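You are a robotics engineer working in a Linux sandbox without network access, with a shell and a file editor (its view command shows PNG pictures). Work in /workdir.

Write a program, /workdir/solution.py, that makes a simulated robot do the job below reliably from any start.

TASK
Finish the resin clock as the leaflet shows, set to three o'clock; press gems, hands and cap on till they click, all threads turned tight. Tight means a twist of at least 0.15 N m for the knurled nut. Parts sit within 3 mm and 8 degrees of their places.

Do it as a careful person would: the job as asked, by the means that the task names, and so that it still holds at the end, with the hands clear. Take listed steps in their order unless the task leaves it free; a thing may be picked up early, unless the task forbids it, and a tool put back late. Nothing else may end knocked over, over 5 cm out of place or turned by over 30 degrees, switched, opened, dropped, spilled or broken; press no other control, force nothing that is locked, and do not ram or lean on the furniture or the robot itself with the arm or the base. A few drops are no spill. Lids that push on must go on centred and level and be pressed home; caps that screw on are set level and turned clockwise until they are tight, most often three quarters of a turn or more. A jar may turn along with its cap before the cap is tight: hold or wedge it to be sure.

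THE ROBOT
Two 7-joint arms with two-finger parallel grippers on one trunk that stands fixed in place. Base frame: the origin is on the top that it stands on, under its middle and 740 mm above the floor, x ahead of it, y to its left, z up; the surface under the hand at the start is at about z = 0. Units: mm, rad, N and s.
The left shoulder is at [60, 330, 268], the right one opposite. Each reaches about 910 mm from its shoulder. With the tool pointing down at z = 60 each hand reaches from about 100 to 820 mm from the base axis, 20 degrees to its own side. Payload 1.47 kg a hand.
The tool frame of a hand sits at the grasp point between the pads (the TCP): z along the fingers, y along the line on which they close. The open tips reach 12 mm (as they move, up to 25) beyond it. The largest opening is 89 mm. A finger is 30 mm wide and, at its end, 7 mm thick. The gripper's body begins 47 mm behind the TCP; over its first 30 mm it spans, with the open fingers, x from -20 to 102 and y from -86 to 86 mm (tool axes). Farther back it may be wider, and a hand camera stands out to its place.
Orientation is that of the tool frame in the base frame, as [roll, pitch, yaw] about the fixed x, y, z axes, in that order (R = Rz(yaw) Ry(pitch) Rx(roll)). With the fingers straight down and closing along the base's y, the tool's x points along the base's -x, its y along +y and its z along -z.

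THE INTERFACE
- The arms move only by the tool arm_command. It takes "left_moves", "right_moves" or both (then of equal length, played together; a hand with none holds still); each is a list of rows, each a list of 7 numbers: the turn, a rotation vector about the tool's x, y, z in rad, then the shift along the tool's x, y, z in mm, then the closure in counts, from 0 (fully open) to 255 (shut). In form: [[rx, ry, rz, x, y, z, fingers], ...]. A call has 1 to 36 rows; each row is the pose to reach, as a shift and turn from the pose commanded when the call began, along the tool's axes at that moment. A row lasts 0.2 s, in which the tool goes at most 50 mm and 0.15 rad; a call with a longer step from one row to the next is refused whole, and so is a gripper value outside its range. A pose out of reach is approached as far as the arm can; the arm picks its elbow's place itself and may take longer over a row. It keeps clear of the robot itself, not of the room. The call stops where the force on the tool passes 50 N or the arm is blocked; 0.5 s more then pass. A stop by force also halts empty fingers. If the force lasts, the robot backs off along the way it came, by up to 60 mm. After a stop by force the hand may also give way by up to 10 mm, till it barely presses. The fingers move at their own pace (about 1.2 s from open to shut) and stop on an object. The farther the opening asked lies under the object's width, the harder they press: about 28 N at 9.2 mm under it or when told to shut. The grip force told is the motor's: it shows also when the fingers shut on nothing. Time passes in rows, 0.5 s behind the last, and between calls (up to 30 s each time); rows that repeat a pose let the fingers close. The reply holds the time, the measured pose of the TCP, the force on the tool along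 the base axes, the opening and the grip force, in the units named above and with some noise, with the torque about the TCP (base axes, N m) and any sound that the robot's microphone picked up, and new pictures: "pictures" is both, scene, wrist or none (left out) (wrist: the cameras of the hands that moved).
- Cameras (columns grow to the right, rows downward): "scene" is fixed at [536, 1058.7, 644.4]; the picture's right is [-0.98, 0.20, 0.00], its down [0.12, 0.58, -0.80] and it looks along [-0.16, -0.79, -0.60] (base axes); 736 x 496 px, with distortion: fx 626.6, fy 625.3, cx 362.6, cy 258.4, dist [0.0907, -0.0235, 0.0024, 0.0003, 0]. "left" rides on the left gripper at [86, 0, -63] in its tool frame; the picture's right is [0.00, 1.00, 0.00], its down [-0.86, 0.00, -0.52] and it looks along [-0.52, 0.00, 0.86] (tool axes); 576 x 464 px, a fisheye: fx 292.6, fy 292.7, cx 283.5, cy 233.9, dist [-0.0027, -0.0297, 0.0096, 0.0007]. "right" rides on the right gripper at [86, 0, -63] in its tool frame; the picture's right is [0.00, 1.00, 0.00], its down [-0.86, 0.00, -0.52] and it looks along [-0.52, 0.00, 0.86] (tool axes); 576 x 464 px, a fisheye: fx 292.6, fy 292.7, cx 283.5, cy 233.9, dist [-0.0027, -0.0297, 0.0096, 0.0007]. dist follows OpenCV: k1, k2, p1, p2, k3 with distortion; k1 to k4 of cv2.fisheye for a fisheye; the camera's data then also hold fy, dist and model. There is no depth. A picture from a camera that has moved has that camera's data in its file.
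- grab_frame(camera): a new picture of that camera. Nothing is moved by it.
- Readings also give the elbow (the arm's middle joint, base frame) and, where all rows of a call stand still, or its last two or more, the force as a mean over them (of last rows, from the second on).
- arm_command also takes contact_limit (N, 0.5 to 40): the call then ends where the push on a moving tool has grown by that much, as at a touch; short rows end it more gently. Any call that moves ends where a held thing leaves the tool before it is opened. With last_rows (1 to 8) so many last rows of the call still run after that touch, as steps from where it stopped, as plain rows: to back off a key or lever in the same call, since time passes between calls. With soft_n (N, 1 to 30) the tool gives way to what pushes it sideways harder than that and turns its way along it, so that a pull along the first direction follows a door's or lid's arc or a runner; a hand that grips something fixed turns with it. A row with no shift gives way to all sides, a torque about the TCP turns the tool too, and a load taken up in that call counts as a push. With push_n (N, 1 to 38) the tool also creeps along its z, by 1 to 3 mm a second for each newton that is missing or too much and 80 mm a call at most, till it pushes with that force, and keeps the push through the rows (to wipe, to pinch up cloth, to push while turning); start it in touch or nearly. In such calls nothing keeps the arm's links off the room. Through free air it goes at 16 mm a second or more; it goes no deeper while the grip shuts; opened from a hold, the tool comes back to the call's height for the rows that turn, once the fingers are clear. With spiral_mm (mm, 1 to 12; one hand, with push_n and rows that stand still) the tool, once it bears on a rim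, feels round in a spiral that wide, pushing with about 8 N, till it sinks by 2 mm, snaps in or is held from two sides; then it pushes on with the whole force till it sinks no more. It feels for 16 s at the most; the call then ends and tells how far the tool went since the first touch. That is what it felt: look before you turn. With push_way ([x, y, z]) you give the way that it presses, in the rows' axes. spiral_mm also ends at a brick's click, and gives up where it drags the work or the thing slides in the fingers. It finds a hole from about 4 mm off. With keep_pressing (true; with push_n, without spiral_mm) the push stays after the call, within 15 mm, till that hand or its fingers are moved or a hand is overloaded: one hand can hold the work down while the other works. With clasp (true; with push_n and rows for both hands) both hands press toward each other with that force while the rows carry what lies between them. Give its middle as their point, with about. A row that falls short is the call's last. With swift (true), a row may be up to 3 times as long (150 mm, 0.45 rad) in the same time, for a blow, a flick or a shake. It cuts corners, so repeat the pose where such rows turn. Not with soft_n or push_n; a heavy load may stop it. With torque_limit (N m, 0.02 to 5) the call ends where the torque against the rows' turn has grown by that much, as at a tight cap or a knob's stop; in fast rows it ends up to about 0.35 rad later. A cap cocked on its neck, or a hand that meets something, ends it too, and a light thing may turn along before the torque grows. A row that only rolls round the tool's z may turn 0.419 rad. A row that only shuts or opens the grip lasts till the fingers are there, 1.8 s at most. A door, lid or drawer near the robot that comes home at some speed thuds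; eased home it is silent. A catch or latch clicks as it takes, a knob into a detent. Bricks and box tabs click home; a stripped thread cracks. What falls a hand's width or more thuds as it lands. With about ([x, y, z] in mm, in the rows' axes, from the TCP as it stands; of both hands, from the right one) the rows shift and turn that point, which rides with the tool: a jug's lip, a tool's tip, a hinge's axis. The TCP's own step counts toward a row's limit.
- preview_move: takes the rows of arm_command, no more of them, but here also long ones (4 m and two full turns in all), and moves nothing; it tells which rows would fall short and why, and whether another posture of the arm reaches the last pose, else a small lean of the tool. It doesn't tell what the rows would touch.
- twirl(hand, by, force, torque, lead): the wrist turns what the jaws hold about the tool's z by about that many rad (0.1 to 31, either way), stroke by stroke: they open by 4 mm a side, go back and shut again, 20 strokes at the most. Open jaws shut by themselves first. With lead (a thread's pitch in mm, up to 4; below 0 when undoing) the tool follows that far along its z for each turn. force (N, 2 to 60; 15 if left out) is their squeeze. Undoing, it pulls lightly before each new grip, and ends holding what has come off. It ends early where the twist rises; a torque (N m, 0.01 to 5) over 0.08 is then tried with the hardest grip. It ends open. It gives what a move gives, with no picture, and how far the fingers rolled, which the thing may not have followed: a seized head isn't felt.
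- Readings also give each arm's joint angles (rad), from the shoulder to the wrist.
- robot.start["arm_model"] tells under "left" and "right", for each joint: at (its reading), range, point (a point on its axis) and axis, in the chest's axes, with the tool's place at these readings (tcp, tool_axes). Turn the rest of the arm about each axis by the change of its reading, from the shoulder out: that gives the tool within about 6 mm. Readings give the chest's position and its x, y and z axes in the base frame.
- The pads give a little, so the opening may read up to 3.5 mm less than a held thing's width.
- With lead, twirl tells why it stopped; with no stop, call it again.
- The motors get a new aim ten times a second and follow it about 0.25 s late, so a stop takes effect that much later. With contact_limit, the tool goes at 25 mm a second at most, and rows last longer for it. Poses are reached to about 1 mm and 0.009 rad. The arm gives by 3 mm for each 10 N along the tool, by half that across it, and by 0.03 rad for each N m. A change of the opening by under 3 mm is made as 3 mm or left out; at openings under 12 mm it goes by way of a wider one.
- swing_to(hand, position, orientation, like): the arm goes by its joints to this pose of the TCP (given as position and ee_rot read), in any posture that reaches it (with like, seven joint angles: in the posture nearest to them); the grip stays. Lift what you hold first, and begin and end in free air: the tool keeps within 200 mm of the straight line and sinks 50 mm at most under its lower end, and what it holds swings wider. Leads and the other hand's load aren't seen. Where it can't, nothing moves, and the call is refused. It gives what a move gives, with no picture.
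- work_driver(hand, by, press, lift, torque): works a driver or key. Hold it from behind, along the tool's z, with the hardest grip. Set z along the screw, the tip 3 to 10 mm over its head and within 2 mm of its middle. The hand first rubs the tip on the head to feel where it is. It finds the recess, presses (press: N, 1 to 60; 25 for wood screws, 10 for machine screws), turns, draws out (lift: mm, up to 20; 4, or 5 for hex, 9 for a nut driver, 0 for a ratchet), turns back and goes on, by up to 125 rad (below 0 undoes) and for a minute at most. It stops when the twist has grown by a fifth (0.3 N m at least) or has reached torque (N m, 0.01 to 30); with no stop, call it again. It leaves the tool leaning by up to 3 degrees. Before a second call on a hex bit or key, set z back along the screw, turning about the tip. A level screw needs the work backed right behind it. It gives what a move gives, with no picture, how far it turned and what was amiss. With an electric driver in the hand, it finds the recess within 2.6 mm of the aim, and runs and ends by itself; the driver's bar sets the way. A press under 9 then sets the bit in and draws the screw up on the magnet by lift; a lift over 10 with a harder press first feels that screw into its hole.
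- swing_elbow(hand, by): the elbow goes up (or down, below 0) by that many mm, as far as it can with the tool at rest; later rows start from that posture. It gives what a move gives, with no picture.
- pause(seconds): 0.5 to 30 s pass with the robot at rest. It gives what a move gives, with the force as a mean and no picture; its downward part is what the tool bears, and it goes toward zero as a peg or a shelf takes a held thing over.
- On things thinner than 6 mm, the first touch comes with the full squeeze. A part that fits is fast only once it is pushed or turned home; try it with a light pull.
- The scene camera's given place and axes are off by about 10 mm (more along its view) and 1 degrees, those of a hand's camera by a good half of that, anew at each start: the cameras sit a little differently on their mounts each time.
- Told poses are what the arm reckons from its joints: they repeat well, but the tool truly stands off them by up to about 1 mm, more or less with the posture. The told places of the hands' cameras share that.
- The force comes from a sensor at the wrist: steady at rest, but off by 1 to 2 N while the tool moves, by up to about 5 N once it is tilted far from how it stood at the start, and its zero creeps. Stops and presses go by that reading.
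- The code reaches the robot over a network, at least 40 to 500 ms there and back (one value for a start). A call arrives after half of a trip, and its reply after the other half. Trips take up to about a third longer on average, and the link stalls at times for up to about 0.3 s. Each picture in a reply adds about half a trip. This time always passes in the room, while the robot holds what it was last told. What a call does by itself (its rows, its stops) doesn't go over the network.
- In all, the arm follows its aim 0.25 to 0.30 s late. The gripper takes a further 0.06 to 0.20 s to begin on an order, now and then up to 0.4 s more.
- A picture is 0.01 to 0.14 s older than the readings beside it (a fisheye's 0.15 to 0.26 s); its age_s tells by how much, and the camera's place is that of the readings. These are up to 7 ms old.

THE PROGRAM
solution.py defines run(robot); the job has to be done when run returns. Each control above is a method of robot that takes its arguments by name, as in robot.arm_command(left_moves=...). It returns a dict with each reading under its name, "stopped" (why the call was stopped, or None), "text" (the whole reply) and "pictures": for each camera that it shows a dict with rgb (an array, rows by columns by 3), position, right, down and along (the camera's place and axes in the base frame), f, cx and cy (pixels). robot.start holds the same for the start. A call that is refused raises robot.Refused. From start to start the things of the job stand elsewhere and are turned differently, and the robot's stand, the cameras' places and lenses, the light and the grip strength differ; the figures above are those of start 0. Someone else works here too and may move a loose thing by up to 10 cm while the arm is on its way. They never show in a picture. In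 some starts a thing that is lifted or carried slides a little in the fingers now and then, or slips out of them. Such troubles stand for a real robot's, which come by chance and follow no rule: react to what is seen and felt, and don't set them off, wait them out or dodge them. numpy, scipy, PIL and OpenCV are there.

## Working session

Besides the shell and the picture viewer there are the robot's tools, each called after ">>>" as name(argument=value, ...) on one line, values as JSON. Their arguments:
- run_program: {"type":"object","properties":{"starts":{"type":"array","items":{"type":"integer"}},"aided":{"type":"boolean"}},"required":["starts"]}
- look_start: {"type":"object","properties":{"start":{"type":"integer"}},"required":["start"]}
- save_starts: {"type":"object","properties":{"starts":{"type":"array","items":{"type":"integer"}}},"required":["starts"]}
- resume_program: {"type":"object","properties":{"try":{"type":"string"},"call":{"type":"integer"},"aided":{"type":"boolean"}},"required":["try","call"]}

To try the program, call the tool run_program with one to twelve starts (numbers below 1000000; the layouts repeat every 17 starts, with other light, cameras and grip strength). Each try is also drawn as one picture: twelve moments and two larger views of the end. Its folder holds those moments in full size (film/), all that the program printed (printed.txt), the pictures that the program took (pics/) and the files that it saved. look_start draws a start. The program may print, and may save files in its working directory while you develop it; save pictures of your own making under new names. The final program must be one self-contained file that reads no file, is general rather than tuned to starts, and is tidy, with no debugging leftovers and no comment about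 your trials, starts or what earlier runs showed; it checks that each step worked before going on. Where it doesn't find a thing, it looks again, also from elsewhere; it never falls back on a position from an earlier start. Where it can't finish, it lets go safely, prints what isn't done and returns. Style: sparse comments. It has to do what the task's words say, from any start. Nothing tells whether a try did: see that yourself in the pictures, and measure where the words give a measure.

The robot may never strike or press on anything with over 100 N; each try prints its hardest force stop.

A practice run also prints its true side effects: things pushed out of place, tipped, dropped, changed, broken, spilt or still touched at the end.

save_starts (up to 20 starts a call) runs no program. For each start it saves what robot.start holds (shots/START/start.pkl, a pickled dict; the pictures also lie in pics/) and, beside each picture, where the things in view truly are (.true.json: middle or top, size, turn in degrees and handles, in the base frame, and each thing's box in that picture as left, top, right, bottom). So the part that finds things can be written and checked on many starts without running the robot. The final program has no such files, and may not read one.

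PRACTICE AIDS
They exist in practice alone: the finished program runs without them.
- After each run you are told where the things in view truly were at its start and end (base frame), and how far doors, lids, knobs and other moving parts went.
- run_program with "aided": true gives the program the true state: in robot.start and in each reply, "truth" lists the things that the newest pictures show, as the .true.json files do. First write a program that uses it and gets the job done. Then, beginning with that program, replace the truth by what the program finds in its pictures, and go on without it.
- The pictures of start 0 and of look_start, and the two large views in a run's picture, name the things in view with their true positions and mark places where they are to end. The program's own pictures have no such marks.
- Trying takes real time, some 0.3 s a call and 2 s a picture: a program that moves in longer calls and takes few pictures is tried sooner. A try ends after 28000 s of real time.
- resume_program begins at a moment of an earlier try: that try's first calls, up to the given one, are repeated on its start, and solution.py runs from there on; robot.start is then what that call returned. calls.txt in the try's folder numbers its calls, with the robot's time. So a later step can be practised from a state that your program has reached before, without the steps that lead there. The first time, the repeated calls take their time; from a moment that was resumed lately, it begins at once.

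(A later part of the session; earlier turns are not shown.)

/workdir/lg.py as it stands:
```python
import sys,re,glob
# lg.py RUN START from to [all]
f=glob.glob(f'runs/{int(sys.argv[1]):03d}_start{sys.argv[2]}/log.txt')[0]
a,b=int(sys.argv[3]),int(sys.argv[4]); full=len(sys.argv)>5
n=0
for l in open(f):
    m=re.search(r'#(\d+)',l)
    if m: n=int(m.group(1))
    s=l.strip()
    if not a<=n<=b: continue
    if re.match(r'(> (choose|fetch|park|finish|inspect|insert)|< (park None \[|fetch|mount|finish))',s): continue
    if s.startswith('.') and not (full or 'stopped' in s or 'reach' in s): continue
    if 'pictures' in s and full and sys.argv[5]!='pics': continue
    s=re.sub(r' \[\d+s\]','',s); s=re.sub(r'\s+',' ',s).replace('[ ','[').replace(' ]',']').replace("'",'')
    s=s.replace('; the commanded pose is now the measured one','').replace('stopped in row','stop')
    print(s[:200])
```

>>> run_program(starts=[1,11,14,15,2,6,12,16], aided=true)

```text
start 1: the program ran to its end; ended at 1732 s after 870 calls; force stops 0; side effects: none; picture: runs/030_start1/film.png
truly, at the start (base frame, mm): pink rosette middle [426.0, -507.0, 4.0], turned 118.0 degrees; red gem middle [457.0, -25.0, 11.0], turned 90.0 degrees; red gem middle [475.0, 24.0, 11.0], turned -170.0 degrees; black gem middle [283.0, 222.0, 11.0], turned 31.0 degrees; orange gem middle [99.0, -201.0, 11.0], turned -2.0 degrees; orange gem middle [66.0, -164.0, 11.0], turned 119.0 degrees; black gem middle [244.0, 109.0, 17.0], turned -90.0 degrees; green gem middle [471.0, 145.0, 11.0], turned -116.0 degrees; green gem middle [304.0, -80.0, 11.0], turned 95.0 degrees; black gem middle [106.0, 24.0, 11.0], turned -121.0 degrees; purple gem middle [424.0, 108.0, 11.0], turned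 174.0 degrees; purple gem middle [480.0, 75.0, 11.0], turned 58.0 degrees; black gem middle [103.0, -105.0, 11.0], turned -104.0 degrees; knurled nut middle [226.0, -503.0, 5.0], turned -136.0 degrees; hour hand middle [393.0, -442.0, 5.0], turned 3.0 degrees; minute hand middle [198.0, -650.0, 5.0], turned -112.0 degrees
truly, at the end (base frame, mm): pink rosette middle [311.0, -220.0, 36.0], turned -90.0 degrees; red gem middle [358.0, -302.0, 35.0], turned -91.0 degrees; red gem middle [393.0, -268.0, 35.0], turned 25.0 degrees; black gem middle [310.0, -315.0, 35.0], turned -150.0 degrees; orange gem middle [263.0, -302.0, 35.0], turned -55.0 degrees; orange gem middle [228.0, -267.0, 35.0], turned -139.0 degrees; black gem middle [311.0, -125.0, 35.0], turned 135.0 degrees; green gem middle [229.0, -172.0, 35.0], turned 108.0 degrees; green gem middle [264.0, -137.0, 35.0], turned -129.0 degrees; black gem middle [216.0, -219.0, 35.0], turned 148.0 degrees; purple gem middle [393.0, -173.0, 35.0], turned -24.0 degrees; purple gem middle [359.0, -138.0, 35.0], turned -92.0 degrees; black gem middle [406.0, -221.0, 35.0], turned 94.0 degrees; knurled nut middle [311.0, -220.0, 44.0], turned 71.0 degrees; hour hand middle [310.0, -244.0, 56.0], turned -90.0 degrees; minute hand middle [347.0, -220.0, 65.0], turned -90.0 degrees
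events press+ press+ press+ press+ press+ press+ press+ inspect press+ set_down press+ calls 694 1801s

start 11: the program ran to its end; ended at 1817 s after 873 calls; force stops 0; side effects: none; picture: runs/030_start11/film.png
truly, at the start (base frame, mm): pink rosette middle [547.0, -402.0, 4.0], turned -93.0 degrees; red gem middle [481.0, 9.0, 11.0], turned -79.0 degrees; red gem middle [338.0, -66.0, 11.0], turned 31.0 degrees; black gem middle [462.0, 134.0, 11.0], turned -33.0 degrees; orange gem middle [85.0, -93.0, 11.0], turned -160.0 degrees; orange gem middle [189.0, 133.0, 11.0], turned -13.0 degrees; black gem middle [181.0, 78.0, 11.0], turned 68.0 degrees; green gem middle [352.0, 194.0, 11.0], turned -174.0 degrees; green gem middle [69.0, -46.0, 11.0], turned -179.0 degrees; black gem middle [443.0, -35.0, 11.0], turned -4.0 degrees; purple gem middle [69.0, -139.0, 11.0], turned 126.0 degrees; purple gem middle [405.0, 112.0, 11.0], turned 44.0 degrees; black gem middle [470.0, 207.0, 11.0], turned 95.0 degrees; knurled nut middle [361.0, -549.0, 5.0], turned -69.0 degrees; hour hand middle [300.0, -564.0, 5.0], turned -38.0 degrees; minute hand middle [142.0, -164.0, 5.0], turned 42.0 degrees
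truly, at the end (base frame, mm): pink rosette middle [311.0, -220.0, 36.0], turned 90.0 degrees; red gem middle [358.0, -303.0, 35.0], turned 100.0 degrees; red gem middle [393.0, -268.0, 35.0], turned 151.0 degrees; black gem middle [311.0, -125.0, 35.0], turned -168.0 degrees; orange gem middle [263.0, -302.0, 35.0], turned 4.0 degrees; orange gem middle [228.0, -267.0, 35.0], turned 91.0 degrees; black gem middle [310.0, -315.0, 35.0], turned -113.0 degrees; green gem middle [263.0, -138.0, 35.0], turned 51.0 degrees; green gem middle [229.0, -172.0, 35.0], turned -75.0 degrees; black gem middle [406.0, -221.0, 35.0], turned -170.0 degrees; purple gem middle [393.0, -173.0, 35.0], turned -98.0 degrees; purple gem middle [358.0, -138.0, 35.0], turned -106.0 degrees; black gem middle [216.0, -220.0, 35.0], turned 169.0 degrees; knurled nut middle [311.0, -220.0, 44.0], turned 106.0 degrees; hour hand middle [311.0, -244.0, 56.0], turned -89.0 degrees; minute hand middle [347.0, -220.0, 65.0], turned -90.0 degrees
events press+ press+ press+ press+ insert- press+ unwind press+ press+ press+ press+ press+ press+ set_down calls 738 1898s

start 14: the program ran to its end; ended at 1483 s after 789 calls; force stops 0; side effects: none; picture: runs/030_start14/film.png
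truly, at the start (base frame, mm): pink rosette middle [447.0, -459.0, 4.0], turned -25.0 degrees; red gem middle [231.0, -111.0, 11.0], turned -16.0 degrees; red gem middle [102.0, -106.0, 11.0], turned 53.0 degrees; black gem middle [489.0, -59.0, 11.0], turned -179.0 degrees; orange gem middle [147.0, -19.0, 11.0], turned -131.0 degrees; orange gem middle [159.0, -135.0, 11.0], turned 107.0 degrees; black gem middle [507.0, 46.0, 11.0], turned -33.0 degrees; green gem middle [270.0, 141.0, 11.0], turned -44.0 degrees; green gem middle [476.0, -103.0, 11.0], turned 18.0 degrees; black gem middle [529.0, 124.0, 11.0], turned -128.0 degrees; purple gem middle [446.0, -16.0, 11.0], turned 11.0 degrees; purple gem middle [436.0, -82.0, 11.0], turned -121.0 degrees; black gem middle [160.0, -231.0, 11.0], turned -120.0 degrees; knurled nut middle [261.0, -478.0, 5.0], turned -56.0 degrees; hour hand middle [178.0, -553.0, 5.0], turned 97.0 degrees; minute hand middle [399.0, -634.0, 5.0], turned -20.0 degrees
truly, at the end (base frame, mm): pink rosette middle [361.0, -270.0, 36.0], turned 133.0 degrees; red gem middle [405.0, -354.0, 35.0], turned -160.0 degrees; red gem middle [441.0, -320.0, 35.0], turned -9.0 degrees; black gem middle [357.0, -365.0, 35.0], turned -76.0 degrees; orange gem middle [310.0, -351.0, 35.0], turned -73.0 degrees; orange gem middle [276.0, -315.0, 35.0], turned -75.0 degrees; black gem middle [363.0, -175.0, 35.0], turned 175.0 degrees; green gem middle [315.0, -186.0, 35.0], turned 164.0 degrees; green gem middle [279.0, -220.0, 35.0], turned 150.0 degrees; black gem middle [265.0, -267.0, 35.0], turned 61.0 degrees; purple gem middle [444.0, -225.0, 35.0], turned 175.0 degrees; purple gem middle [410.0, -189.0, 35.0], turned -93.0 degrees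; black gem middle [455.0, -273.0, 35.0], turned 75.0 degrees; knurled nut middle [360.0, -270.0, 44.0], turned 126.0 degrees; hour hand middle [361.0, -294.0, 56.0], turned -88.0 degrees; minute hand middle [396.0, -271.0, 65.0], turned -91.0 degrees
events press+ search recover mount press+ search press+ press+ press+ press+ press+ press+ press+ calls 662 1670s

start 15: the program ran to its end; ended at 1544 s after 780 calls; force stops 0; side effects: none; picture: runs/030_start15/film.png
truly, at the start (base frame, mm): pink rosette middle [140.0, -152.0, 4.0], turned -44.0 degrees; red gem middle [516.0, 78.0, 11.0], turned 143.0 degrees; red gem middle [676.0, 274.0, 11.0], turned 92.0 degrees; black gem middle [360.0, 335.0, 11.0], turned 16.0 degrees; orange gem middle [542.0, 187.0, 11.0], turned -165.0 degrees; orange gem middle [196.0, 250.0, 11.0], turned 54.0 degrees; black gem middle [595.0, 195.0, 11.0], turned -51.0 degrees; green gem middle [292.0, 361.0, 11.0], turned -42.0 degrees; green gem middle [758.0, 330.0, 11.0], turned 175.0 degrees; black gem middle [720.0, 223.0, 11.0], turned 1.0 degrees; purple gem middle [613.0, 428.0, 11.0], turned -1.0 degrees; purple gem middle [643.0, 318.0, 11.0], turned 6.0 degrees; black gem middle [242.0, 403.0, 11.0], turned 136.0 degrees; knurled nut middle [239.0, -89.0, 5.0], turned 97.0 degrees; hour hand middle [173.0, -69.0, 5.0], turned -101.0 degrees; minute hand middle [92.0, 100.0, 5.0], turned 5.0 degrees
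truly, at the end (base frame, mm): pink rosette middle [346.0, 120.0, 36.0], turned -1.0 degrees; red gem middle [320.0, 29.0, 35.0], turned -23.0 degrees; red gem middle [369.0, 28.0, 35.0], turned -164.0 degrees; black gem middle [278.0, 54.0, 35.0], turned 106.0 degrees; orange gem middle [255.0, 146.0, 35.0], turned -76.0 degrees; orange gem middle [254.0, 97.0, 35.0], turned 38.0 degrees; black gem middle [412.0, 52.0, 35.0], turned 53.0 degrees; green gem middle [372.0, 211.0, 35.0], turned 78.0 degrees; green gem middle [323.0, 212.0, 35.0], turned 158.0 degrees; black gem middle [414.0, 186.0, 35.0], turned 135.0 degrees; purple gem middle [437.0, 94.0, 35.0], turned 58.0 degrees; purple gem middle [438.0, 143.0, 35.0], turned 18.0 degrees; black gem middle [280.0, 188.0, 35.0], turned 90.0 degrees; knurled nut middle [346.0, 120.0, 44.0], turned -116.0 degrees; hour hand middle [329.0, 103.0, 56.0], turned -135.0 degrees; minute hand middle [372.0, 95.0, 65.0], turned -134.0 degrees
events unwind press+ press+ press+ press+ press+ press+ press+ press+ press+ press+ calls 661 1752s

start 2: the program ran to its end; ended at 1567 s after 885 calls; force stops 0; side effects: none; picture: runs/030_start2/film.png
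truly, at the start (base frame, mm): pink rosette middle [118.0, -183.0, 4.0], turned 52.0 degrees; red gem middle [465.0, -105.0, 11.0], turned 35.0 degrees; red gem middle [482.0, -29.0, 11.0], turned 106.0 degrees; black gem middle [504.0, 54.0, 11.0], turned 112.0 degrees; orange gem middle [199.0, -264.0, 11.0], turned -66.0 degrees; orange gem middle [366.0, -126.0, 11.0], turned 134.0 degrees; black gem middle [464.0, -39.0, 11.0], turned -133.0 degrees; green gem middle [534.0, -49.0, 11.0], turned 174.0 degrees; green gem middle [231.0, -33.0, 11.0], turned -83.0 degrees; black gem middle [402.0, 167.0, 11.0], turned -146.0 degrees; purple gem middle [197.0, -176.0, 11.0], turned 4.0 degrees; purple gem middle [145.0, -90.0, 11.0], turned -35.0 degrees; black gem middle [179.0, 6.0, 11.0], turned -26.0 degrees; knurled nut middle [173.0, -338.0, 5.0], turned -24.0 degrees; hour hand middle [359.0, -481.0, 5.0], turned -87.0 degrees; minute hand middle [446.0, -572.0, 5.0], turned -93.0 degrees
truly, at the end (base frame, mm): pink rosette middle [360.0, -271.0, 36.0], turned -2.0 degrees; red gem middle [406.0, -353.0, 35.0], turned 138.0 degrees; red gem middle [441.0, -319.0, 35.0], turned -136.0 degrees; black gem middle [265.0, -268.0, 35.0], turned -55.0 degrees; orange gem middle [277.0, -316.0, 35.0], turned -114.0 degrees; orange gem middle [311.0, -351.0, 35.0], turned -138.0 degrees; black gem middle [362.0, -175.0, 35.0], turned -91.0 degrees; green gem middle [279.0, -221.0, 35.0], turned 68.0 degrees; green gem middle [314.0, -187.0, 35.0], turned 126.0 degrees; black gem middle [358.0, -365.0, 35.0], turned 32.0 degrees; purple gem middle [409.0, -189.0, 35.0], turned -27.0 degrees; purple gem middle [443.0, -224.0, 35.0], turned 128.0 degrees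; black gem middle [455.0, -272.0, 35.0], turned 48.0 degrees; knurled nut middle [360.0, -270.0, 44.0], turned -54.0 degrees; hour hand middle [360.0, -294.0, 56.0], turned -90.0 degrees; minute hand middle [396.0, -270.0, 65.0], turned -90.0 degrees
events press+ press+ press+ set_down set_down press+ press+ press+ press+ press+ press+ search recover set_down set_down press+ press+ calls 743 1738s

start 6: the program ran to its end; ended at 1663 s after 895 calls; force stops 0; side effects: none; picture: runs/030_start6/film.png
truly, at the start (base frame, mm): pink rosette middle [454.0, -386.0, 4.0], turned -63.0 degrees; red gem middle [165.0, 38.0, 11.0], turned 106.0 degrees; red gem middle [461.0, 153.0, 11.0], turned 39.0 degrees; black gem middle [204.0, 1.0, 11.0], turned 100.0 degrees; orange gem middle [204.0, 134.0, 11.0], turned -24.0 degrees; orange gem middle [199.0, -64.0, 11.0], turned -126.0 degrees; black gem middle [391.0, 253.0, 11.0], turned -78.0 degrees; green gem middle [162.0, -128.0, 11.0], turned -64.0 degrees; green gem middle [506.0, 102.0, 11.0], turned 122.0 degrees; black gem middle [442.0, 15.0, 11.0], turned 168.0 degrees; purple gem middle [458.0, 81.0, 9.0], turned -86.0 degrees; purple gem middle [574.0, 184.0, 11.0], turned -75.0 degrees; black gem middle [155.0, -19.0, 11.0], turned -166.0 degrees; knurled nut middle [163.0, -230.0, 5.0], turned -78.0 degrees; hour hand middle [348.0, -435.0, 5.0], turned 166.0 degrees; minute hand middle [260.0, -393.0, 5.0], turned 134.0 degrees
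truly, at the end (base frame, mm): pink rosette middle [360.0, -171.0, 36.0], turned 89.0 degrees; red gem middle [441.0, -219.0, 35.0], turned -180.0 degrees; red gem middle [406.0, -253.0, 35.0], turned -127.0 degrees; black gem middle [455.0, -172.0, 35.0], turned -81.0 degrees; orange gem middle [277.0, -216.0, 35.0], turned -176.0 degrees; orange gem middle [311.0, -252.0, 35.0], turned 68.0 degrees; black gem middle [362.0, -75.0, 35.0], turned 146.0 degrees; green gem middle [279.0, -121.0, 35.0], turned 160.0 degrees; green gem middle [314.0, -87.0, 35.0], turned 134.0 degrees; black gem middle [265.0, -168.0, 35.0], turned 31.0 degrees; purple gem middle [443.0, -124.0, 35.0], turned 149.0 degrees; purple gem middle [409.0, -89.0, 35.0], turned -107.0 degrees; black gem middle [358.0, -265.0, 35.0], turned -92.0 degrees; knurled nut middle [360.0, -170.0, 44.0], turned -43.0 degrees; hour hand middle [360.0, -194.0, 56.0], turned -91.0 degrees; minute hand middle [396.0, -170.0, 65.0], turned -90.0 degrees
events press+ press+ press+ press+ press+ set_down press+ unwind set_down set_down press+ search take- survey press+ calls 750 1793s

start 12: the program ran to its end; ended at 1488 s after 859 calls; force stops 0; side effects: none; picture: runs/030_start12/film.png
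truly, at the start (base frame, mm): pink rosette middle [477.0, -366.0, 4.0], turned 74.0 degrees; red gem middle [136.0, -163.0, 11.0], turned -23.0 degrees; red gem middle [284.0, 53.0, 11.0], turned -152.0 degrees; black gem middle [234.0, -403.0, 11.0], turned 77.0 degrees; orange gem middle [186.0, 80.0, 11.0], turned -149.0 degrees; black gem middle [268.0, 156.0, 11.0], turned 146.0 degrees; green gem middle [373.0, -458.0, 11.0], turned 15.0 degrees; green gem middle [366.0, 3.0, 11.0], turned 134.0 degrees; black gem middle [177.0, -320.0, 11.0], turned 7.0 degrees; purple gem middle [243.0, 83.0, 11.0], turned 133.0 degrees; purple gem middle [251.0, 15.0, 11.0], turned -2.0 degrees; black gem middle [315.0, -18.0, 11.0], turned -26.0 degrees; knurled nut middle [530.0, -298.0, 5.0], turned 158.0 degrees; hour hand middle [651.0, -342.0, 5.0], turned -19.0 degrees; minute hand middle [324.0, -553.0, 5.0], turned -121.0 degrees; spindle cap middle [549.0, -410.0, 7.0], turned -123.0 degrees
truly, at the end (base frame, mm): pink rosette middle [375.0, -220.0, 36.0], turned 179.0 degrees; red gem middle [466.0, -246.0, 35.0], turned 31.0 degrees; red gem middle [467.0, -197.0, 35.0], turned 26.0 degrees; black gem middle [441.0, -288.0, 35.0], turned -120.0 degrees; orange gem middle [348.0, -310.0, 35.0], turned -105.0 degrees; orange gem middle [397.0, -311.0, 35.0], turned 85.0 degrees; black gem middle [306.0, -285.0, 35.0], turned -51.0 degrees; green gem middle [284.0, -193.0, 35.0], turned -150.0 degrees; green gem middle [283.0, -242.0, 35.0], turned -46.0 degrees; black gem middle [444.0, -154.0, 35.0], turned 36.0 degrees; purple gem middle [401.0, -128.0, 35.0], turned -18.0 degrees; purple gem middle [352.0, -127.0, 35.0], turned 72.0 degrees; black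 gem middle [309.0, -151.0, 35.0], turned -177.0 degrees; knurled nut middle [375.0, -219.0, 44.0], turned -98.0 degrees; hour hand middle [392.0, -236.0, 56.0], turned -45.0 degrees; minute hand middle [400.0, -194.0, 65.0], turned -45.0 degrees
events press+ press+ press+ press+ press+ search recover mount press+ press+ press+ press+ press+ press+ press+ press+ press+ calls 727 1745s

start 16: the program ran to its end; ended at 1473 s after 778 calls; force stops 0; side effects: none; picture: runs/030_start16/film.png
truly, at the start (base frame, mm): pink rosette middle [394.0, -488.0, 4.0], turned -123.0 degrees; red gem middle [256.0, 158.0, 11.0], turned 72.0 degrees; red gem middle [265.0, -115.0, 11.0], turned 176.0 degrees; black gem middle [155.0, -248.0, 11.0], turned -100.0 degrees; orange gem middle [472.0, 67.0, 11.0], turned 110.0 degrees; orange gem middle [509.0, -18.0, 11.0], turned 93.0 degrees; black gem middle [219.0, 54.0, 11.0], turned -111.0 degrees; green gem middle [113.0, -252.0, 11.0], turned -69.0 degrees; green gem middle [447.0, -47.0, 11.0], turned 62.0 degrees; black gem middle [466.0, -92.0, 11.0], turned -47.0 degrees; purple gem middle [173.0, -22.0, 11.0], turned 24.0 degrees; purple gem middle [219.0, -91.0, 11.0], turned 57.0 degrees; black gem middle [131.0, -67.0, 11.0], turned -164.0 degrees; knurled nut middle [328.0, -519.0, 5.0], turned -10.0 degrees; hour hand middle [281.0, -684.0, 5.0], turned -145.0 degrees; minute hand middle [332.0, -586.0, 5.0], turned -93.0 degrees
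truly, at the end (base frame, mm): pink rosette middle [361.0, -269.0, 36.0], turned 44.0 degrees; red gem middle [405.0, -354.0, 35.0], turned -110.0 degrees; red gem middle [441.0, -320.0, 35.0], turned 145.0 degrees; black gem middle [455.0, -273.0, 35.0], turned 94.0 degrees; orange gem middle [276.0, -315.0, 35.0], turned -71.0 degrees; orange gem middle [310.0, -351.0, 35.0], turned -29.0 degrees; black gem middle [363.0, -175.0, 35.0], turned 97.0 degrees; green gem middle [315.0, -186.0, 35.0], turned -56.0 degrees; green gem middle [279.0, -220.0, 35.0], turned -164.0 degrees; black gem middle [265.0, -267.0, 35.0], turned 71.0 degrees; purple gem middle [444.0, -225.0, 35.0], turned 157.0 degrees; purple gem middle [410.0, -189.0, 35.0], turned -109.0 degrees; black gem middle [357.0, -365.0, 35.0], turned -1.0 degrees; knurled nut middle [360.0, -270.0, 44.0], turned 162.0 degrees; hour hand middle [360.0, -294.0, 56.0], turned -90.0 degrees; minute hand middle [396.0, -270.0, 65.0], turned -91.0 degrees
events press+ press+ press+ insert- insert- set_down mount press+ press+ press+ calls 660 1659s
```

```bash
cd /workdir; ls runs | tail -9; for s in 16; do python3 lg.py 30 $s 0 2000 | grep -n -B8 -A22 "< insert False" | head -70; done
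```

```text
029_start19
030_start1
030_start11
030_start12
030_start14
030_start15
030_start16
030_start2
030_start6
181-truth [(green gem, [113.0, -252.0, 11.0], -69.0, 0)]
182-< choose <grip green gem yaw 240 lean -0.40 swing 0.00 depth 2.0 tip [116.6 -245.8 7.5] open 30>
183-> take #415 r <grip green gem yaw 240 lean -0.40 swing 0.00 depth 2.0 tip [116.6 -245.8 7.5] open 30>
184-< take True
185-> mount #422 r green gem at 8
186-> find_hole #422 r 8
187-< find_hole [313.7 -187.9 32.]
188-! held [(green gem, array([1.1, 0.3, 1.2]), -98.0, 1)]
189:< insert False
190-> find_hole #432 r 8
191-< find_hole [310.9 -188.3 32.]
192:< insert False
193-> set_down #440 r
194-< set_down None
195-> examine #448 r <green gem [149.9 -794.7 12.5] yaw 270 tilt 0 fl 0 m 0.00 s 0 mg 0>
196-< examine <green gem [150.2 -794.7 12.5] yaw 0 tilt 0 fl 0 m 0.87 s 389 mg 154>
197-truth [(green gem, [150.0, -795.0, 11.0], -159.0, 0)]
198-< choose <grip green gem yaw 105 lean 0.00 swing 0.00 depth 2.0 tip [150.2 -794.7 10.5] open 30>
199-> take #452 r <grip green gem yaw 105 lean 0.00 swing 0.00 depth 2.0 tip [150.2 -794.7 10.5] open 30>
200-< take True
201-> mount #458 r green gem at 8
202-> find_hole #458 r 8
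203-< find_hole [311.5 -188.3 32.]
204-! held [(green gem, array([0.3, 0.6, 2.2]), -54.0, 1)]
205-< insert True
206-< inspect <green gem [312.4 -188.1 36.5] yaw 120 tilt 0 fl 24 m 0.79 s 237 mg 0>
207-truth [(green gem, [314.0, -188.0, 36.0], -54.0, 0)]
208-> press #471 r green gem at 8 [313.2 -187.8 37.7]
209-< press True
210-< inspect <green gem [313.1 -187.4 36.5] yaw 120 tilt 0 fl 24 m 0.77 s 225 mg 0>
211-truth [(green gem, [313.0, -188.0, 35.0], -54.0, 0)]
212-> examine #481 r <rosette [394.6 -487.8 4.] yaw 12 tilt 0 fl 0 m 0.91 s 1401 mg inf>
213-< examine <rosette [394.3 -488. 4.] yaw 12 tilt 0 fl 0 m 0.93 s 1740 mg inf>
214-truth [(pink rosette, [394.0, -488.0, 4.0], -123.0, 0)]
```

View /workdir/runs/030_start1/film.png

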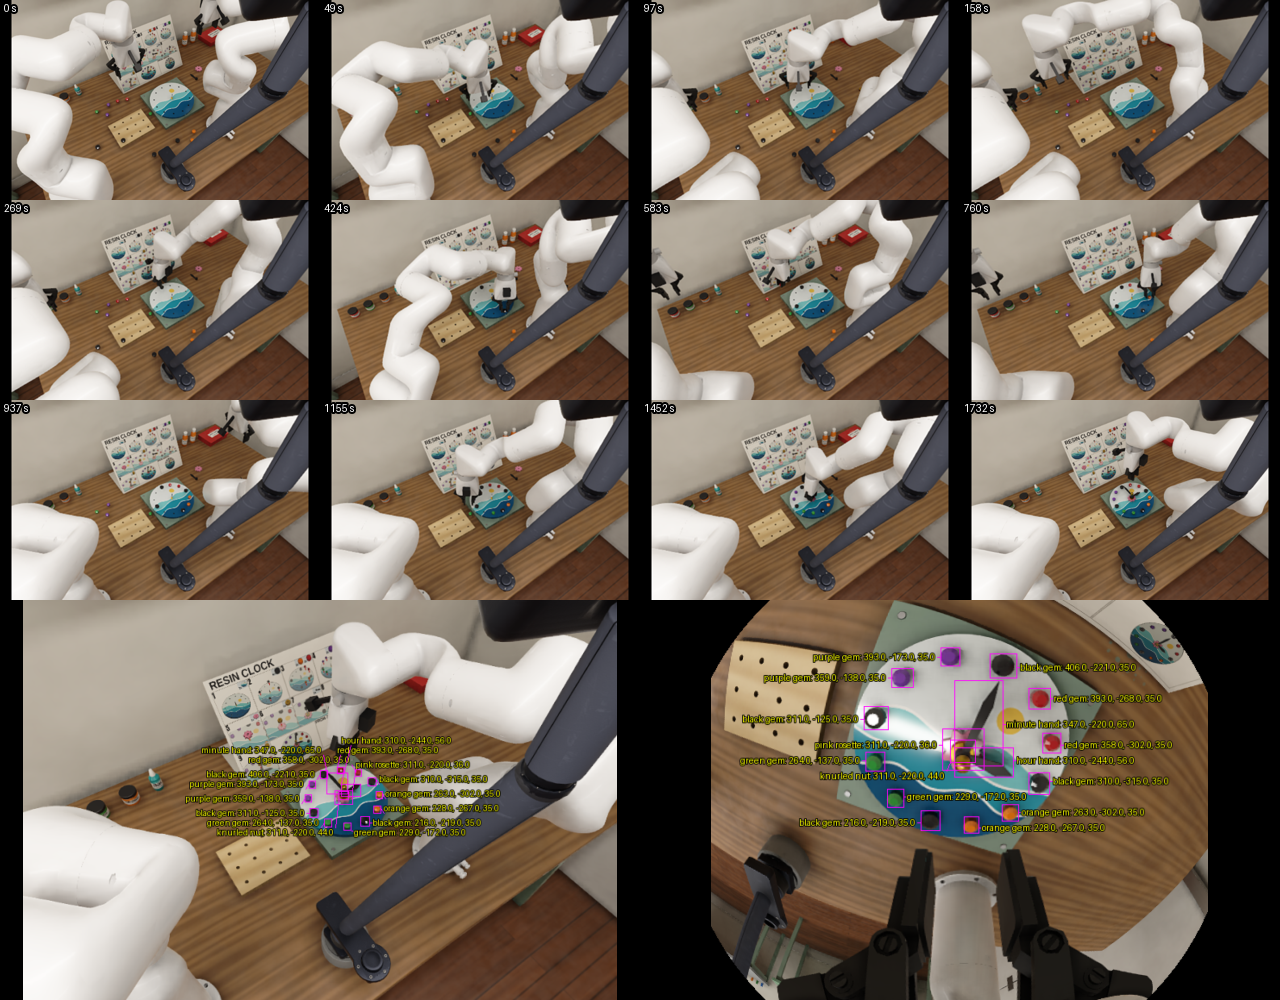

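```bash
cd /workdir; python3 lg.py 30 16 421 441 all | cut -c1-230; echo; python3 lg.py 30 11 0 2000 | grep -B6 -A6 "< insert False"
```

```text
. #421 852 r [116.7 -246. 6.7] F [0.9 0. -1.5] g 18.0
. #422 854 r [117. -246. 32.3] F [0.6 0.1 -1.8] g 18.0
< take True
> mount #422 r green gem at 8
> find_hole #422 r 8
. #423 857 r [279. -117.9 109.8] F [0.8 0.3 -1.8] g 18.0
. #424 858 r [286.2 -201.6 75.3] F [0.7 0. -2.] g 18.0
< find_hole [313.7 -187.9 32.]
. #426 861 r [319.9 -184.4 50.9] F [0.7 0.1 -1.7] g 18.0
. #427 862 r [319.3 -184.6 42.7] F [0.9 -0.2 -1.5] g 18.0
! held [(green gem, array([1.1, 0.3, 1.2]), -98.0, 1)]
. #429 864 r {contact_limit: 4.0} [319.9 -184.3 37.9] F [0.8 -0.2 -1.3] g 18.0 TOUCH
. #430 866 r {push_n: 10} [320. -184.3 37.7] F [-1.9 -1.4 10.3] g 18.0
. #431 883 r {push_n: 10, spiral_mm: 4} [318.9 -184.4 37.7] F [2.4 -4.3 7.7] g 18.0 the right tool went since the first touch: [-1.1, 0.0, 0.0]
< insert False
. #432 884 r [316.5 -182.9 47.5] F [0.7 0. -1.5] g 18.0
> find_hole #432 r 8
. #433 886 r [287.4 -201.5 75.4] F [0.6 0.1 -1.2] g 18.0
< find_hole [310.9 -188.3 32.]
. #435 890 r [316.8 -184.8 51.2] F [0.9 0.2 -1.8] g 18.0
. #436 890 r [317. -184.6 42.8] F [0.9 0.2 -1.4] g 18.0
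. #437 892 r {contact_limit: 4.0} [317.6 -184.2 38.] F [0.8 0.1 -1.3] g 18.0 TOUCH
. #438 894 r {push_n: 10} [317.5 -184.2 37.8] F [-2.9 -1.5 13.1] g 18.0
. #439 910 r {push_n: 10, spiral_mm: 4} [317.7 -184.1 37.8] F [-0.6 2.4 5.3] g 18.0 the right tool went since the first touch: [0.1, 0.1, 0.0]
< insert False
. #440 912 r [317.1 -185. 48.5] F [0.8 -0.2 -1.6] g 18.0
> set_down #440 r
. #441 916 r [243.9 -573.9 108.] F [0.9 0.1 -1.5] g 18.0

> find_hole #317 l 4
. #318 734 l [111. -141.9 109.1] F [0.3 0. -0.8] g 18.0 q [-0.7 -0.6 2. 1.9 0.6 1.3 -0.1] e129 left hand out of reach, approached as far as the arm can: row 6 (row 6: the arm would meet the other arm;
. #320 736 l [111.3 -141.7 109.9] F [0.2 0.1 -0.6] g 18.0 q [-0.8 -0.5 2. 1.9 0.5 1.2 -0.1] e117 left hand out of reach, approached as far as the arm can: row 2 (row 2: the arm would meet the other ar
< find_hole [263.1 -302.2 32.]
. #322 739 l [111.4 -142.1 110.1] F [0.1 0.3 -0.3] g 18.0 q [-0.8 -0.5 2.2 1.9 0.5 1.2 -0.] e96 left hand out of reach, approached as far as the arm can: row 2 (row 2: the arm would meet the other arm
. #324 742 l [111.3 -142.2 110.1] F [0.1 0.3 -0.4] g 18.0 q [-0.8 -0.5 2.2 1.9 0.5 1.2 -0.] e96 left hand out of reach, approached as far as the arm can: row 2 (row 2: the arm would meet the other arm
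< insert False
> find_hole #328 l 4
< find_hole [263.8 -303.5 32.]
! held [(orange gem, array([1. , 0.2, 2.5]), 5.0, 0)]
< insert True
< inspect <orange gem [264.1 -305. 36.5] yaw 240 tilt 0 fl 24 m 0.66 s 217 mg 0>
truth [(orange gem, [264.0, -303.0, 36.0], 5.0, 0)]
```

```bash
cd /workdir; python3 lg.py 30 6 0 2000 | grep -B14 -A22 "< take False"; echo ----; python3 lg.py 30 1 0 2000 | grep -B6 -A4 "< inspect None"; echo ---; for s in 1 11 14 15 2 6 12 16; do echo $s $(grep -c "stopped in" runs/030_start$s/log.txt) $(grep -c "no path" runs/030_start$s/log.txt) $(grep -c "no reach" runs/030_start$s/log.txt) $(grep -c "out of reach" runs/030_start$s/log.txt); done; grep -h "stopped" runs/030_start*/log.txt | cut -c1-250 | head
```

```text
> take #539 r <grip rosette yaw 49 lean 0.00 swing 0.00 depth 2.5 tip [453.7 -385.8 1.5] open 55>
< take True
> mount #548 r rosette
! held [(pink rosette, array([-1.3, -0.3, -0.1]), 89.0, 1)]
< insert True
< inspect <rosette [358.9 -171.6 36.] yaw 359 tilt 0 fl 32 m 0.86 s 1219 mg 0>
truth [(pink rosette, [359.0, -171.0, 36.0], 89.0, 0)]
> examine #566 r <nut [162.7 -230.2 4.5] yaw 0 tilt 0 fl 0 m 0.77 s 468 mg 1026>
< examine <nut [162.9 -230.5 4.5] yaw 0 tilt 0 fl 0 m 0.74 s 594 mg 612>
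truth [(knurled nut, [163.0, -230.0, 5.0], -78.0, 0)]
< choose <grip nut yaw 0 lean 0.40 swing 0.00 depth 0.6 tip [155.3 -230.5 7.] open 36>
> take #569 r <grip nut yaw 0 lean 0.40 swing 0.00 depth 0.6 tip [155.3 -230.5 7.] open 36>
> search #578 r [162.9 -230.5 4.5]
< search None
< take False
> examine #588 r <nut [196.7 -152.3 4.5] yaw 0 tilt 0 fl 0 m 0.78 s 478 mg 701>
< examine <nut [197.1 -152.7 4.5] yaw 0 tilt 0 fl 0 m 0.79 s 582 mg 544>
truth [(knurled nut, [197.0, -152.0, 5.0], -66.0, 0)]
< choose <grip nut yaw 180 lean 0.00 swing 0.00 depth 1.2 tip [197.1 -152.7 3.3] open 36>
> take #592 r <grip nut yaw 180 lean 0.00 swing 0.00 depth 1.2 tip [197.1 -152.7 3.3] open 36>
< take True
> mount #598 r nut
! held [(knurled nut, array([0.1, 0.6, -0.1]), -37.0, 0)]
< insert True
< inspect <nut [360.8 -170.1 49.] yaw 360 tilt 0 fl 44 m 0.59 s 236 mg 0>
truth [(pink rosette, [359.0, -171.0, 36.0], 89.0, 0), (knurled nut, [360.0, -171.0, 49.0], -37.0, 0)]
> tighten #607 r nut [359.7 -170.3 48.9]
. #622 1389 r twirl {by: 6.283185307179586, torque: 0.25, lead: 0.75} [359.8 -170.2 41.9] F [0.5 -0.2 -0.7] g 34.4 q [-0.4 -0.2 0.9 2.7 0.2 0.6 2.2] fingers rolled: 5.637 stopped: the twist at the wri
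< tighten True
< inspect <nut [357. -174.8 49.] yaw 360 tilt 0 fl 44 m 0.50 s 205 mg 0>
truth [(pink rosette, [360.0, -171.0, 36.0], 89.0, 0), (knurled nut, [360.0, -170.0, 44.0], -44.0, 0)]
> examine #628 r <hour hand [371.4 -440.4 4.5] yaw 166 tilt 0 fl 0 m 0.81 s 593 mg 611>
< examine <hour hand [371.4 -441.1 4.5] yaw 165 tilt 0 fl 0 m 0.90 s 845 mg 377>
truth [(hour hand, [348.0, -435.0, 5.0], 166.0, 0)]
< choose <grip hour hand yaw 165 lean 0.00 swing 0.00 depth 2.0 tip [371.4 -441.1 2.5] open 28>
> take #631 r <grip hour hand yaw 165 lean 0.00 swing 0.00 depth 2.0 tip [371.4 -441.1 2.5] open 28>
< take True
----
! no reach [235.1 -248.6 103.4] 1: the arm would meet the other arm; short by 3.0 mm and 0.0 rad; another posture of the arm reaches the last
! no reach [227.2 -247. 103.4] 1: the arm would meet the other arm; short by 3.0 mm and 0.0 rad; another posture of the arm reaches the last
! no reach [246.3 -259.8 103.4] 1: the arm would meet the other arm; short by 3.0 mm and 0.0 rad; another posture of the arm reaches the last
! no reach [246.3 -275.7 103.4] 1: the arm would meet the other arm; short by 3.0 mm and 0.0 rad; another posture of the arm reaches the last
! no reach [227.2 -267.7 106.5] 1: the arm would meet the other arm; short by 3.0 mm and 0.0 rad; no clear posture reaches the last pose from
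! no reach [253.1 -241.9 96.2] 1: the arm would meet the other arm; short by 3.0 mm and 0.0 rad; another posture of the arm reaches the last
< inspect None
! no reach [340. 330. 290.] 1: the arm would meet the other arm; short by 3.0 mm and 0.0 rad; another posture of the arm reaches the last
! no reach [453.9 399.5 290.] 1: the arm would meet the other arm; short by 3.0 mm and 0.0 rad; another posture of the arm reaches the last
! no reach [302.5 470. 290.] 1: the arm would meet the other arm; short by 3.0 mm and 0.0 rad; another posture of the arm reaches the last
! no reach [366.4 587.1 290.] 1: the arm would meet the other arm; short by 3.0 mm and 0.0 rad; another posture of the arm reaches the last
---
1 0 0 51 1
11 1 0 2 4
14 1 0 0 0
15 3 0 0 0
2 2 0 1 0
6 1 0 2 2
12 3 0 0 0
16 0 0 0 0
      . #590 1506 r twirl {'by': 6.283185307179586, 'torque': 0.25, 'lead': 0.75} [ 310.  -220.1   43.2] F [-0.6 -0.6 -1.8] g 34.3 fingers rolled: 0.175 stopped: the twist at the wrist rose to the torque asked for
    . #540 1215 r  {'push_n': 10, 'spiral_mm': 4} [ 263.2 -139.    36.1] F [-0.7  1.8  2. ] g 18.0 the right tool went since the first touch: [-0.1, -2.6, -4.5] stopped in row 3 (right hand): it sank and bears again, or is held from two sides; the co
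      . #624 1559 r twirl {'by': 6.283185307179586, 'torque': 0.25, 'lead': 0.75} [ 308.1 -220.4   41.7] F [0.1 0.1 0.2] g 34.3 fingers rolled: 0.349 stopped: the twist at the wrist rose to the torque asked for
    . #291 551 r   [233.1 -76.6 111. ] F [ 0.1 -0.2  0.8] g 0.0 heard: thud stopped in row 11 (right hand): the held thing left the tool; the commanded pose is now the measured one
    . #536 981 r  {'push_n': 10, 'spiral_mm': 4} [ 284.2 -191.2   35.6] F [ 0.6 -2.5  1.4] g 18.0 the right tool went since the first touch: [-2.1, 2.3, -4.7] stopped in row 3 (right hand): it sank and bears again, or is held from two sides; the comm
      . #618 1300 r twirl {'by': 6.283185307179586, 'torque': 0.25, 'lead': 0.75} [ 375.4 -218.8   43.8] F [-0.4 -1.4  1.1] g 34.3 fingers rolled: 0.017 stopped: the twist at the wrist rose to the torque asked for
    . #712 1466 r  {'push_n': 10, 'spiral_mm': 4} [ 375.7 -219.5   73.7] F [-0.8 -1.4  3.2] g 13.6 the right tool went since the first touch: [-1.3, -1.2, -3.1] stopped in row 3 (right hand): it sank and bears again, or is held from two sides; the co
    . #209 465 r   [ 413.3 -324.9   75.7] F [ 1.4  0.4 -0.2] g 0.0 stopped in row 3 (right hand): the held thing left the tool; the commanded pose is now the measured one
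      . #567 1292 r twirl {'by': 6.283185307179586, 'torque': 0.25, 'lead': 0.75} [ 359.7 -270.5   42.7] F [ 0.8 -0.7 -0.2] g 34.4 q [-0.5 -0.3  0.8  2.8  0.4  0.6  2.8] e65 fingers rolled: 0.017 stopped: the twist at the wrist rose to the torque ask
    . #286 633 l  {'push_n': 10, 'spiral_mm': 4} [318.3  30.7  34.9] F [-0.4 -0.1  0.5] g 18.0 the left tool went since the first touch: [-1.3, 1.4, -6.4] heard: snap stopped in row 3 (left hand): it sank and bears again, or is held from two sides; t
```

```bash
cd /workdir; f=runs/030_start1/log.txt; n=$(grep -n "no reach" $f | head -1 | cut -d: -f1); sed -n "$((n-28)),$((n+95))p" $f | sed 's/  */ /g' | awk '/no reach/{c++; if(c%12!=1) next} {print}' | cut -c1-200
```

```text
 . #337 769 r [ 263.6 -303.4 56.9] F [ 0.1 0. -0.5] g 0.0
 . #338 770 r [ 264.6 -302.4 57.4] F [ 0.5 -0.2 -0.3] g 0.0
 . #339 773 r {'contact_limit': 4.0} [ 265.3 -302.2 45.8] F [ 0.4 -0.2 0.4] g 0.0 TOUCH
 . #340 775 r {'push_n': 14} [ 265.8 -302.3 45.5] F [-4.8 -0.8 14. ] g 0.0
 . #341 777 r {'push_n': 22} [ 265.3 -302.7 44.5] F [-9.8 -1. 21.9] g 0.0 heard: snap
 . #342 779 r [ 264.8 -303.1 45.6] F [ 0.6 -0.2 -0.1] g 0.0
 . #343 780 r [ 265. -303.1 45.8] F [ 0.3 -0.2 0.1] g 30.0
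 . #344 782 r [ 264.2 -303.1 75.7] F [-0.1 0.3 -0.7] g 30.0
 < press True [830s]
 > inspect #344 r orange gem at 4
 . #345 784 r [ 263.3 -302.1 106.5] F [ 0.2 -0.1 -0.6] g 30.0
 . #346 785 r {'pictures': 'wrist'} [ 263.5 -302.1 106.7] F [ 0.4 -0.3 -0.4] g 30.0
 < inspect <orange gem [ 264.7 -303.7 36.5] yaw 240 tilt 0 fl 24 m 0.64 s 145 mg 0> [833s]
 truth [('orange gem', [264.0, -302.0, 35.0], -54.0, 0)]
 < finish True [833s]
< mount True [833s]
> fetch #346 orange gem at 5 <orange gem [ 66.3 -163.9 12.5] yaw 0 tilt 0 fl 0 m 0.92 s 522 mg inf> 0
 . #347 789 r [ 263.7 -488.5 290.1] F [ 0.5 -0.2 -0.5] g 30.0 e99
 . #348 792 r [ 190. -621.9 291. ] F [ 0.3 -0.1 0. ] g 30.0 e82
 . #349 796 r [ 152.9 -613.4 289.4] F [ 0.2 0.2 -0.5] g 30.0
 . #350 800 r [-245.9 -587.5 292. ] F [ 0.4 -0.1 0. ] g 30.0 q [-1.4 -0.4 -0.8 2.1 -0.3 1.4 0.3] e100
 . #351 801 r swing_elbow {'by': 200} [-245.9 -587.4 291.8] F [ 0.4 -0.3 -0.6] g 30.0 q [-1.6 -0.4 -0.7 2.1 -0.3 1.4 0.2] e82
 . #352 803 r [-247.3 -588. 289.9] F [ 0.8 -0.2 -0.2] g 30.0 q [-1.6 -0.4 -0.7 2.1 -0.3 1.4 0.2] e84
 . #353 804 r swing_elbow {'by': 200} [-247.8 -587.7 290.2] F [ 0.7 -0.1 -0.5] g 30.0
 . #354 810 l [183.4 -30.8 159.1] F [ 0.1 0.7 -1.4] g 88.3
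 . #355 812 l [ 81.8 -164.7 65.3] F [-0.2 0.5 -1.4] g 88.3
 . #356 814 l {'pictures': 'wrist'} [ 81.8 -164.1 65. ] F [ 0.1 0.5 -1.5] g 88.3
 > examine #356 l <orange gem [ 66.3 -163.9 12.5] yaw 0 tilt 0 fl 0 m 0.92 s 522 mg inf> 
 ! no reach [ 51.3 -170.1 65. ] 16: the arm would meet the other arm; short by 51.0 mm and 0.087 rad; another posture of the arm reaches the 
 . #357 818 l [ 77.7 -152.5 65.4] F [-0.2 0.5 -1.3] g 88.3
 . #358 819 l {'pictures': 'wrist'} [ 77.9 -152.9 64.5] F [-0.1 0.5 -1.4] g 88.3
 < examine <orange gem [ 65.8 -164.3 12.5] yaw 0 tilt 0 fl 0 m 0.83 s 403 mg 81> [863s]
 truth [('orange gem', [66.0, -164.0, 11.0], 119.0, 0)]
 > choose #358 l 0
 < choose <grip orange gem yaw 0 lean 0.00 swing 0.00 depth 2.0 tip [ 65.8 -164.3 10.5] open 30> [865s]
 > take #358 l <grip orange gem yaw 0 lean 0.00 swing 0.00 depth 2.0 tip [ 65.8 -164.3 10.5] open 30>
 . #359 824 l [ 310.6 -151.7 109.4] F [ 0.2 0.1 -1.3] g 29.5
 . #360 827 l [ 310.4 -153.4 110.3] F [ 0.2 0.3 -1.3] g 29.5
 . #361 830 l [ 310.3 -152.3 110.1] F [ 0. 0.6 -1.3] g 29.5
 . #362 834 l [ 66.3 -164.1 109.2] F [ 0.2 0.6 -1.4] g 29.5 q [ 0.9 0.3 0.7 2.1 -0.2 0.9 -1.4]
 . #363 835 l [ 64.6 -164.5 65.5] F [ 0.2 0.5 -1.4] g 29.5 e60
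 . #364 836 l {'pictures': 'wrist'} [ 65. -164.5 65.6] F [ 0.2 0.5 -1.4] g 29.5
 . #365 838 l {'contact_limit': 8} [ 66.3 -165. 26.2] F [ 0. 0.4 -1.2] g 29.5 e71
 . #366 840 l [ 66.3 -164.8 26.2] F [-0.1 0.4 -1.3] g 29.5 e70
 . #367 843 l {'contact_limit': 5} [ 65.8 -162.7 10.4] F [-0.1 0.6 -1.2] g 29.5 e73
 . #368 844 l [ 65.5 -164.6 11.1] F [-0.2 0.5 -1.3] g 29.5 e75
 . #369 845 l [ 65.9 -164.4 10.9] F [-0.1 0.5 -1.2] g 18.0 e74
 . #370 847 l [ 65.7 -163.7 36. ] F [ 0. 0.6 -1.5] g 18.0 e68
 < take True [888s]
< fetch l [888s]
> mount #370 l orange gem at 5
 > find_hole #370 l 5 
 . #371 851 l [ 310.3 -164.8 110.6] F [ 0. 0.6 -1.5] g 17.5
 . #372 854 l [ 219.3 -238.9 109.9] F [-0.2 0.6 -1.3] g 17.5
 . #373 856 l [ 219.1 -238. 75. ] F [-0.1 0.6 -1.6] g 17.5
 . #374 857 l {'pictures': 'wrist'} [ 219.4 -238. 75.5] F [ 0. 0.4 -1.3] g 17.5
 < find_hole [ 227.9 -268. 32. ] [901s]
 > insert #374 l orange gem at 5 [ 227.9 -268. 34.9] 
 . #375 858 l [ 228.4 -268.4 54.5] F [ 0. 0.3 -1.2] g 17.5
 . #376 860 l [ 227.8 -267.8 46.8] F [ 0. 0.6 -1.2] g 17.5
 . #377 861 l {'pictures': 'wrist'} [ 227.7 -267.7 46.7] F [ 0. 0.6 -1.1] g 17.5
 ! held [('orange gem', array([-0.5, -0.5, 2.3]), -138.0, 0)]
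 . #378 864 l {'contact_limit': 4.0} [ 228. -268.2 36.6] F [-0.1 0.6 -0.4] g 17.5 TOUCH
 . #379 866 l {'push_n': 14} [ 228.5 -269.9 36.4] F [-0.9 5.8 14.1] g 17.5
 < insert True [914s]
 . #380 867 l [ 228.5 -269.4 36.5] F [-0.2 0.6 -1.2] g 29.5
 . #381 869 l [ 227.3 -267.3 56.2] F [-0.3 0.3 -1.3] g 29.5
 > finish #381 l orange gem at 5 [ 228.5 -269.8 38. ] False
 > inspect #381 l orange gem at 5
 . #382 872 l [ 219.8 -248.7 103.2] F [-0.5 0.4 -1. ] g 29.5
 . #383 873 l {'pictures': 'wrist'} [ 219.8 -248.9 103.3] F [-0.5 0.2 -0.9] g 29.5
 < inspect <orange gem [ 227.2 -267.3 36.5] yaw 210 tilt 0 fl 24 m 0.79 s 218 mg 0> [922s]
 truth [('orange gem', [229.0, -269.0, 36.0], -138.0, 0)]
 > press #383 l orange gem at 5 [ 228.5 -269.8 38. ]
 . #384 876 l [ 228.7 -270.6 57.7] F [-0.1 0.4 -0.9] g 0.0
 . #385 878 l {'contact_limit': 4.0} [ 228.2 -270.4 45.6] F [-0.2 0.6 -0.8] g 0.0 TOUCH
 . #386 880 l {'push_n': 14} [ 228.5 -270.7 44.6] F [-2.2 8.8 14.7] g 0.0 heard: snap
 . #387 882 l [ 228.4 -270.6 44.7] F [-0.7 2.5 2.5] g 0.0
 . #388 884 l [ 228.2 -270. 43. ] F [ 0. 0.5 -1.4] g 30.0
 . #389 885 l [ 228.5 -270.1 72.9] F [-0.2 0.8 -1.3] g 30.0
 < press True [936s]
 > inspect #389 l orange gem at 5
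 ! no reach [ 246.3 -275.7 103.4] 1: the arm would meet the other arm; short by 3.0 mm and 0.0 rad; another posture of the arm reaches the last
 ! no reach [ 227.2 -247. 103.4] 1: the arm would meet the other arm; short by 3.0 mm and 0.0 rad; another posture of the arm reaches the last
 ! no reach [ 227.2 -267.7 106.5] 1: the arm would meet the other arm; short by 3.0 mm and 0.0 rad; no clear posture reaches the last pose from
```

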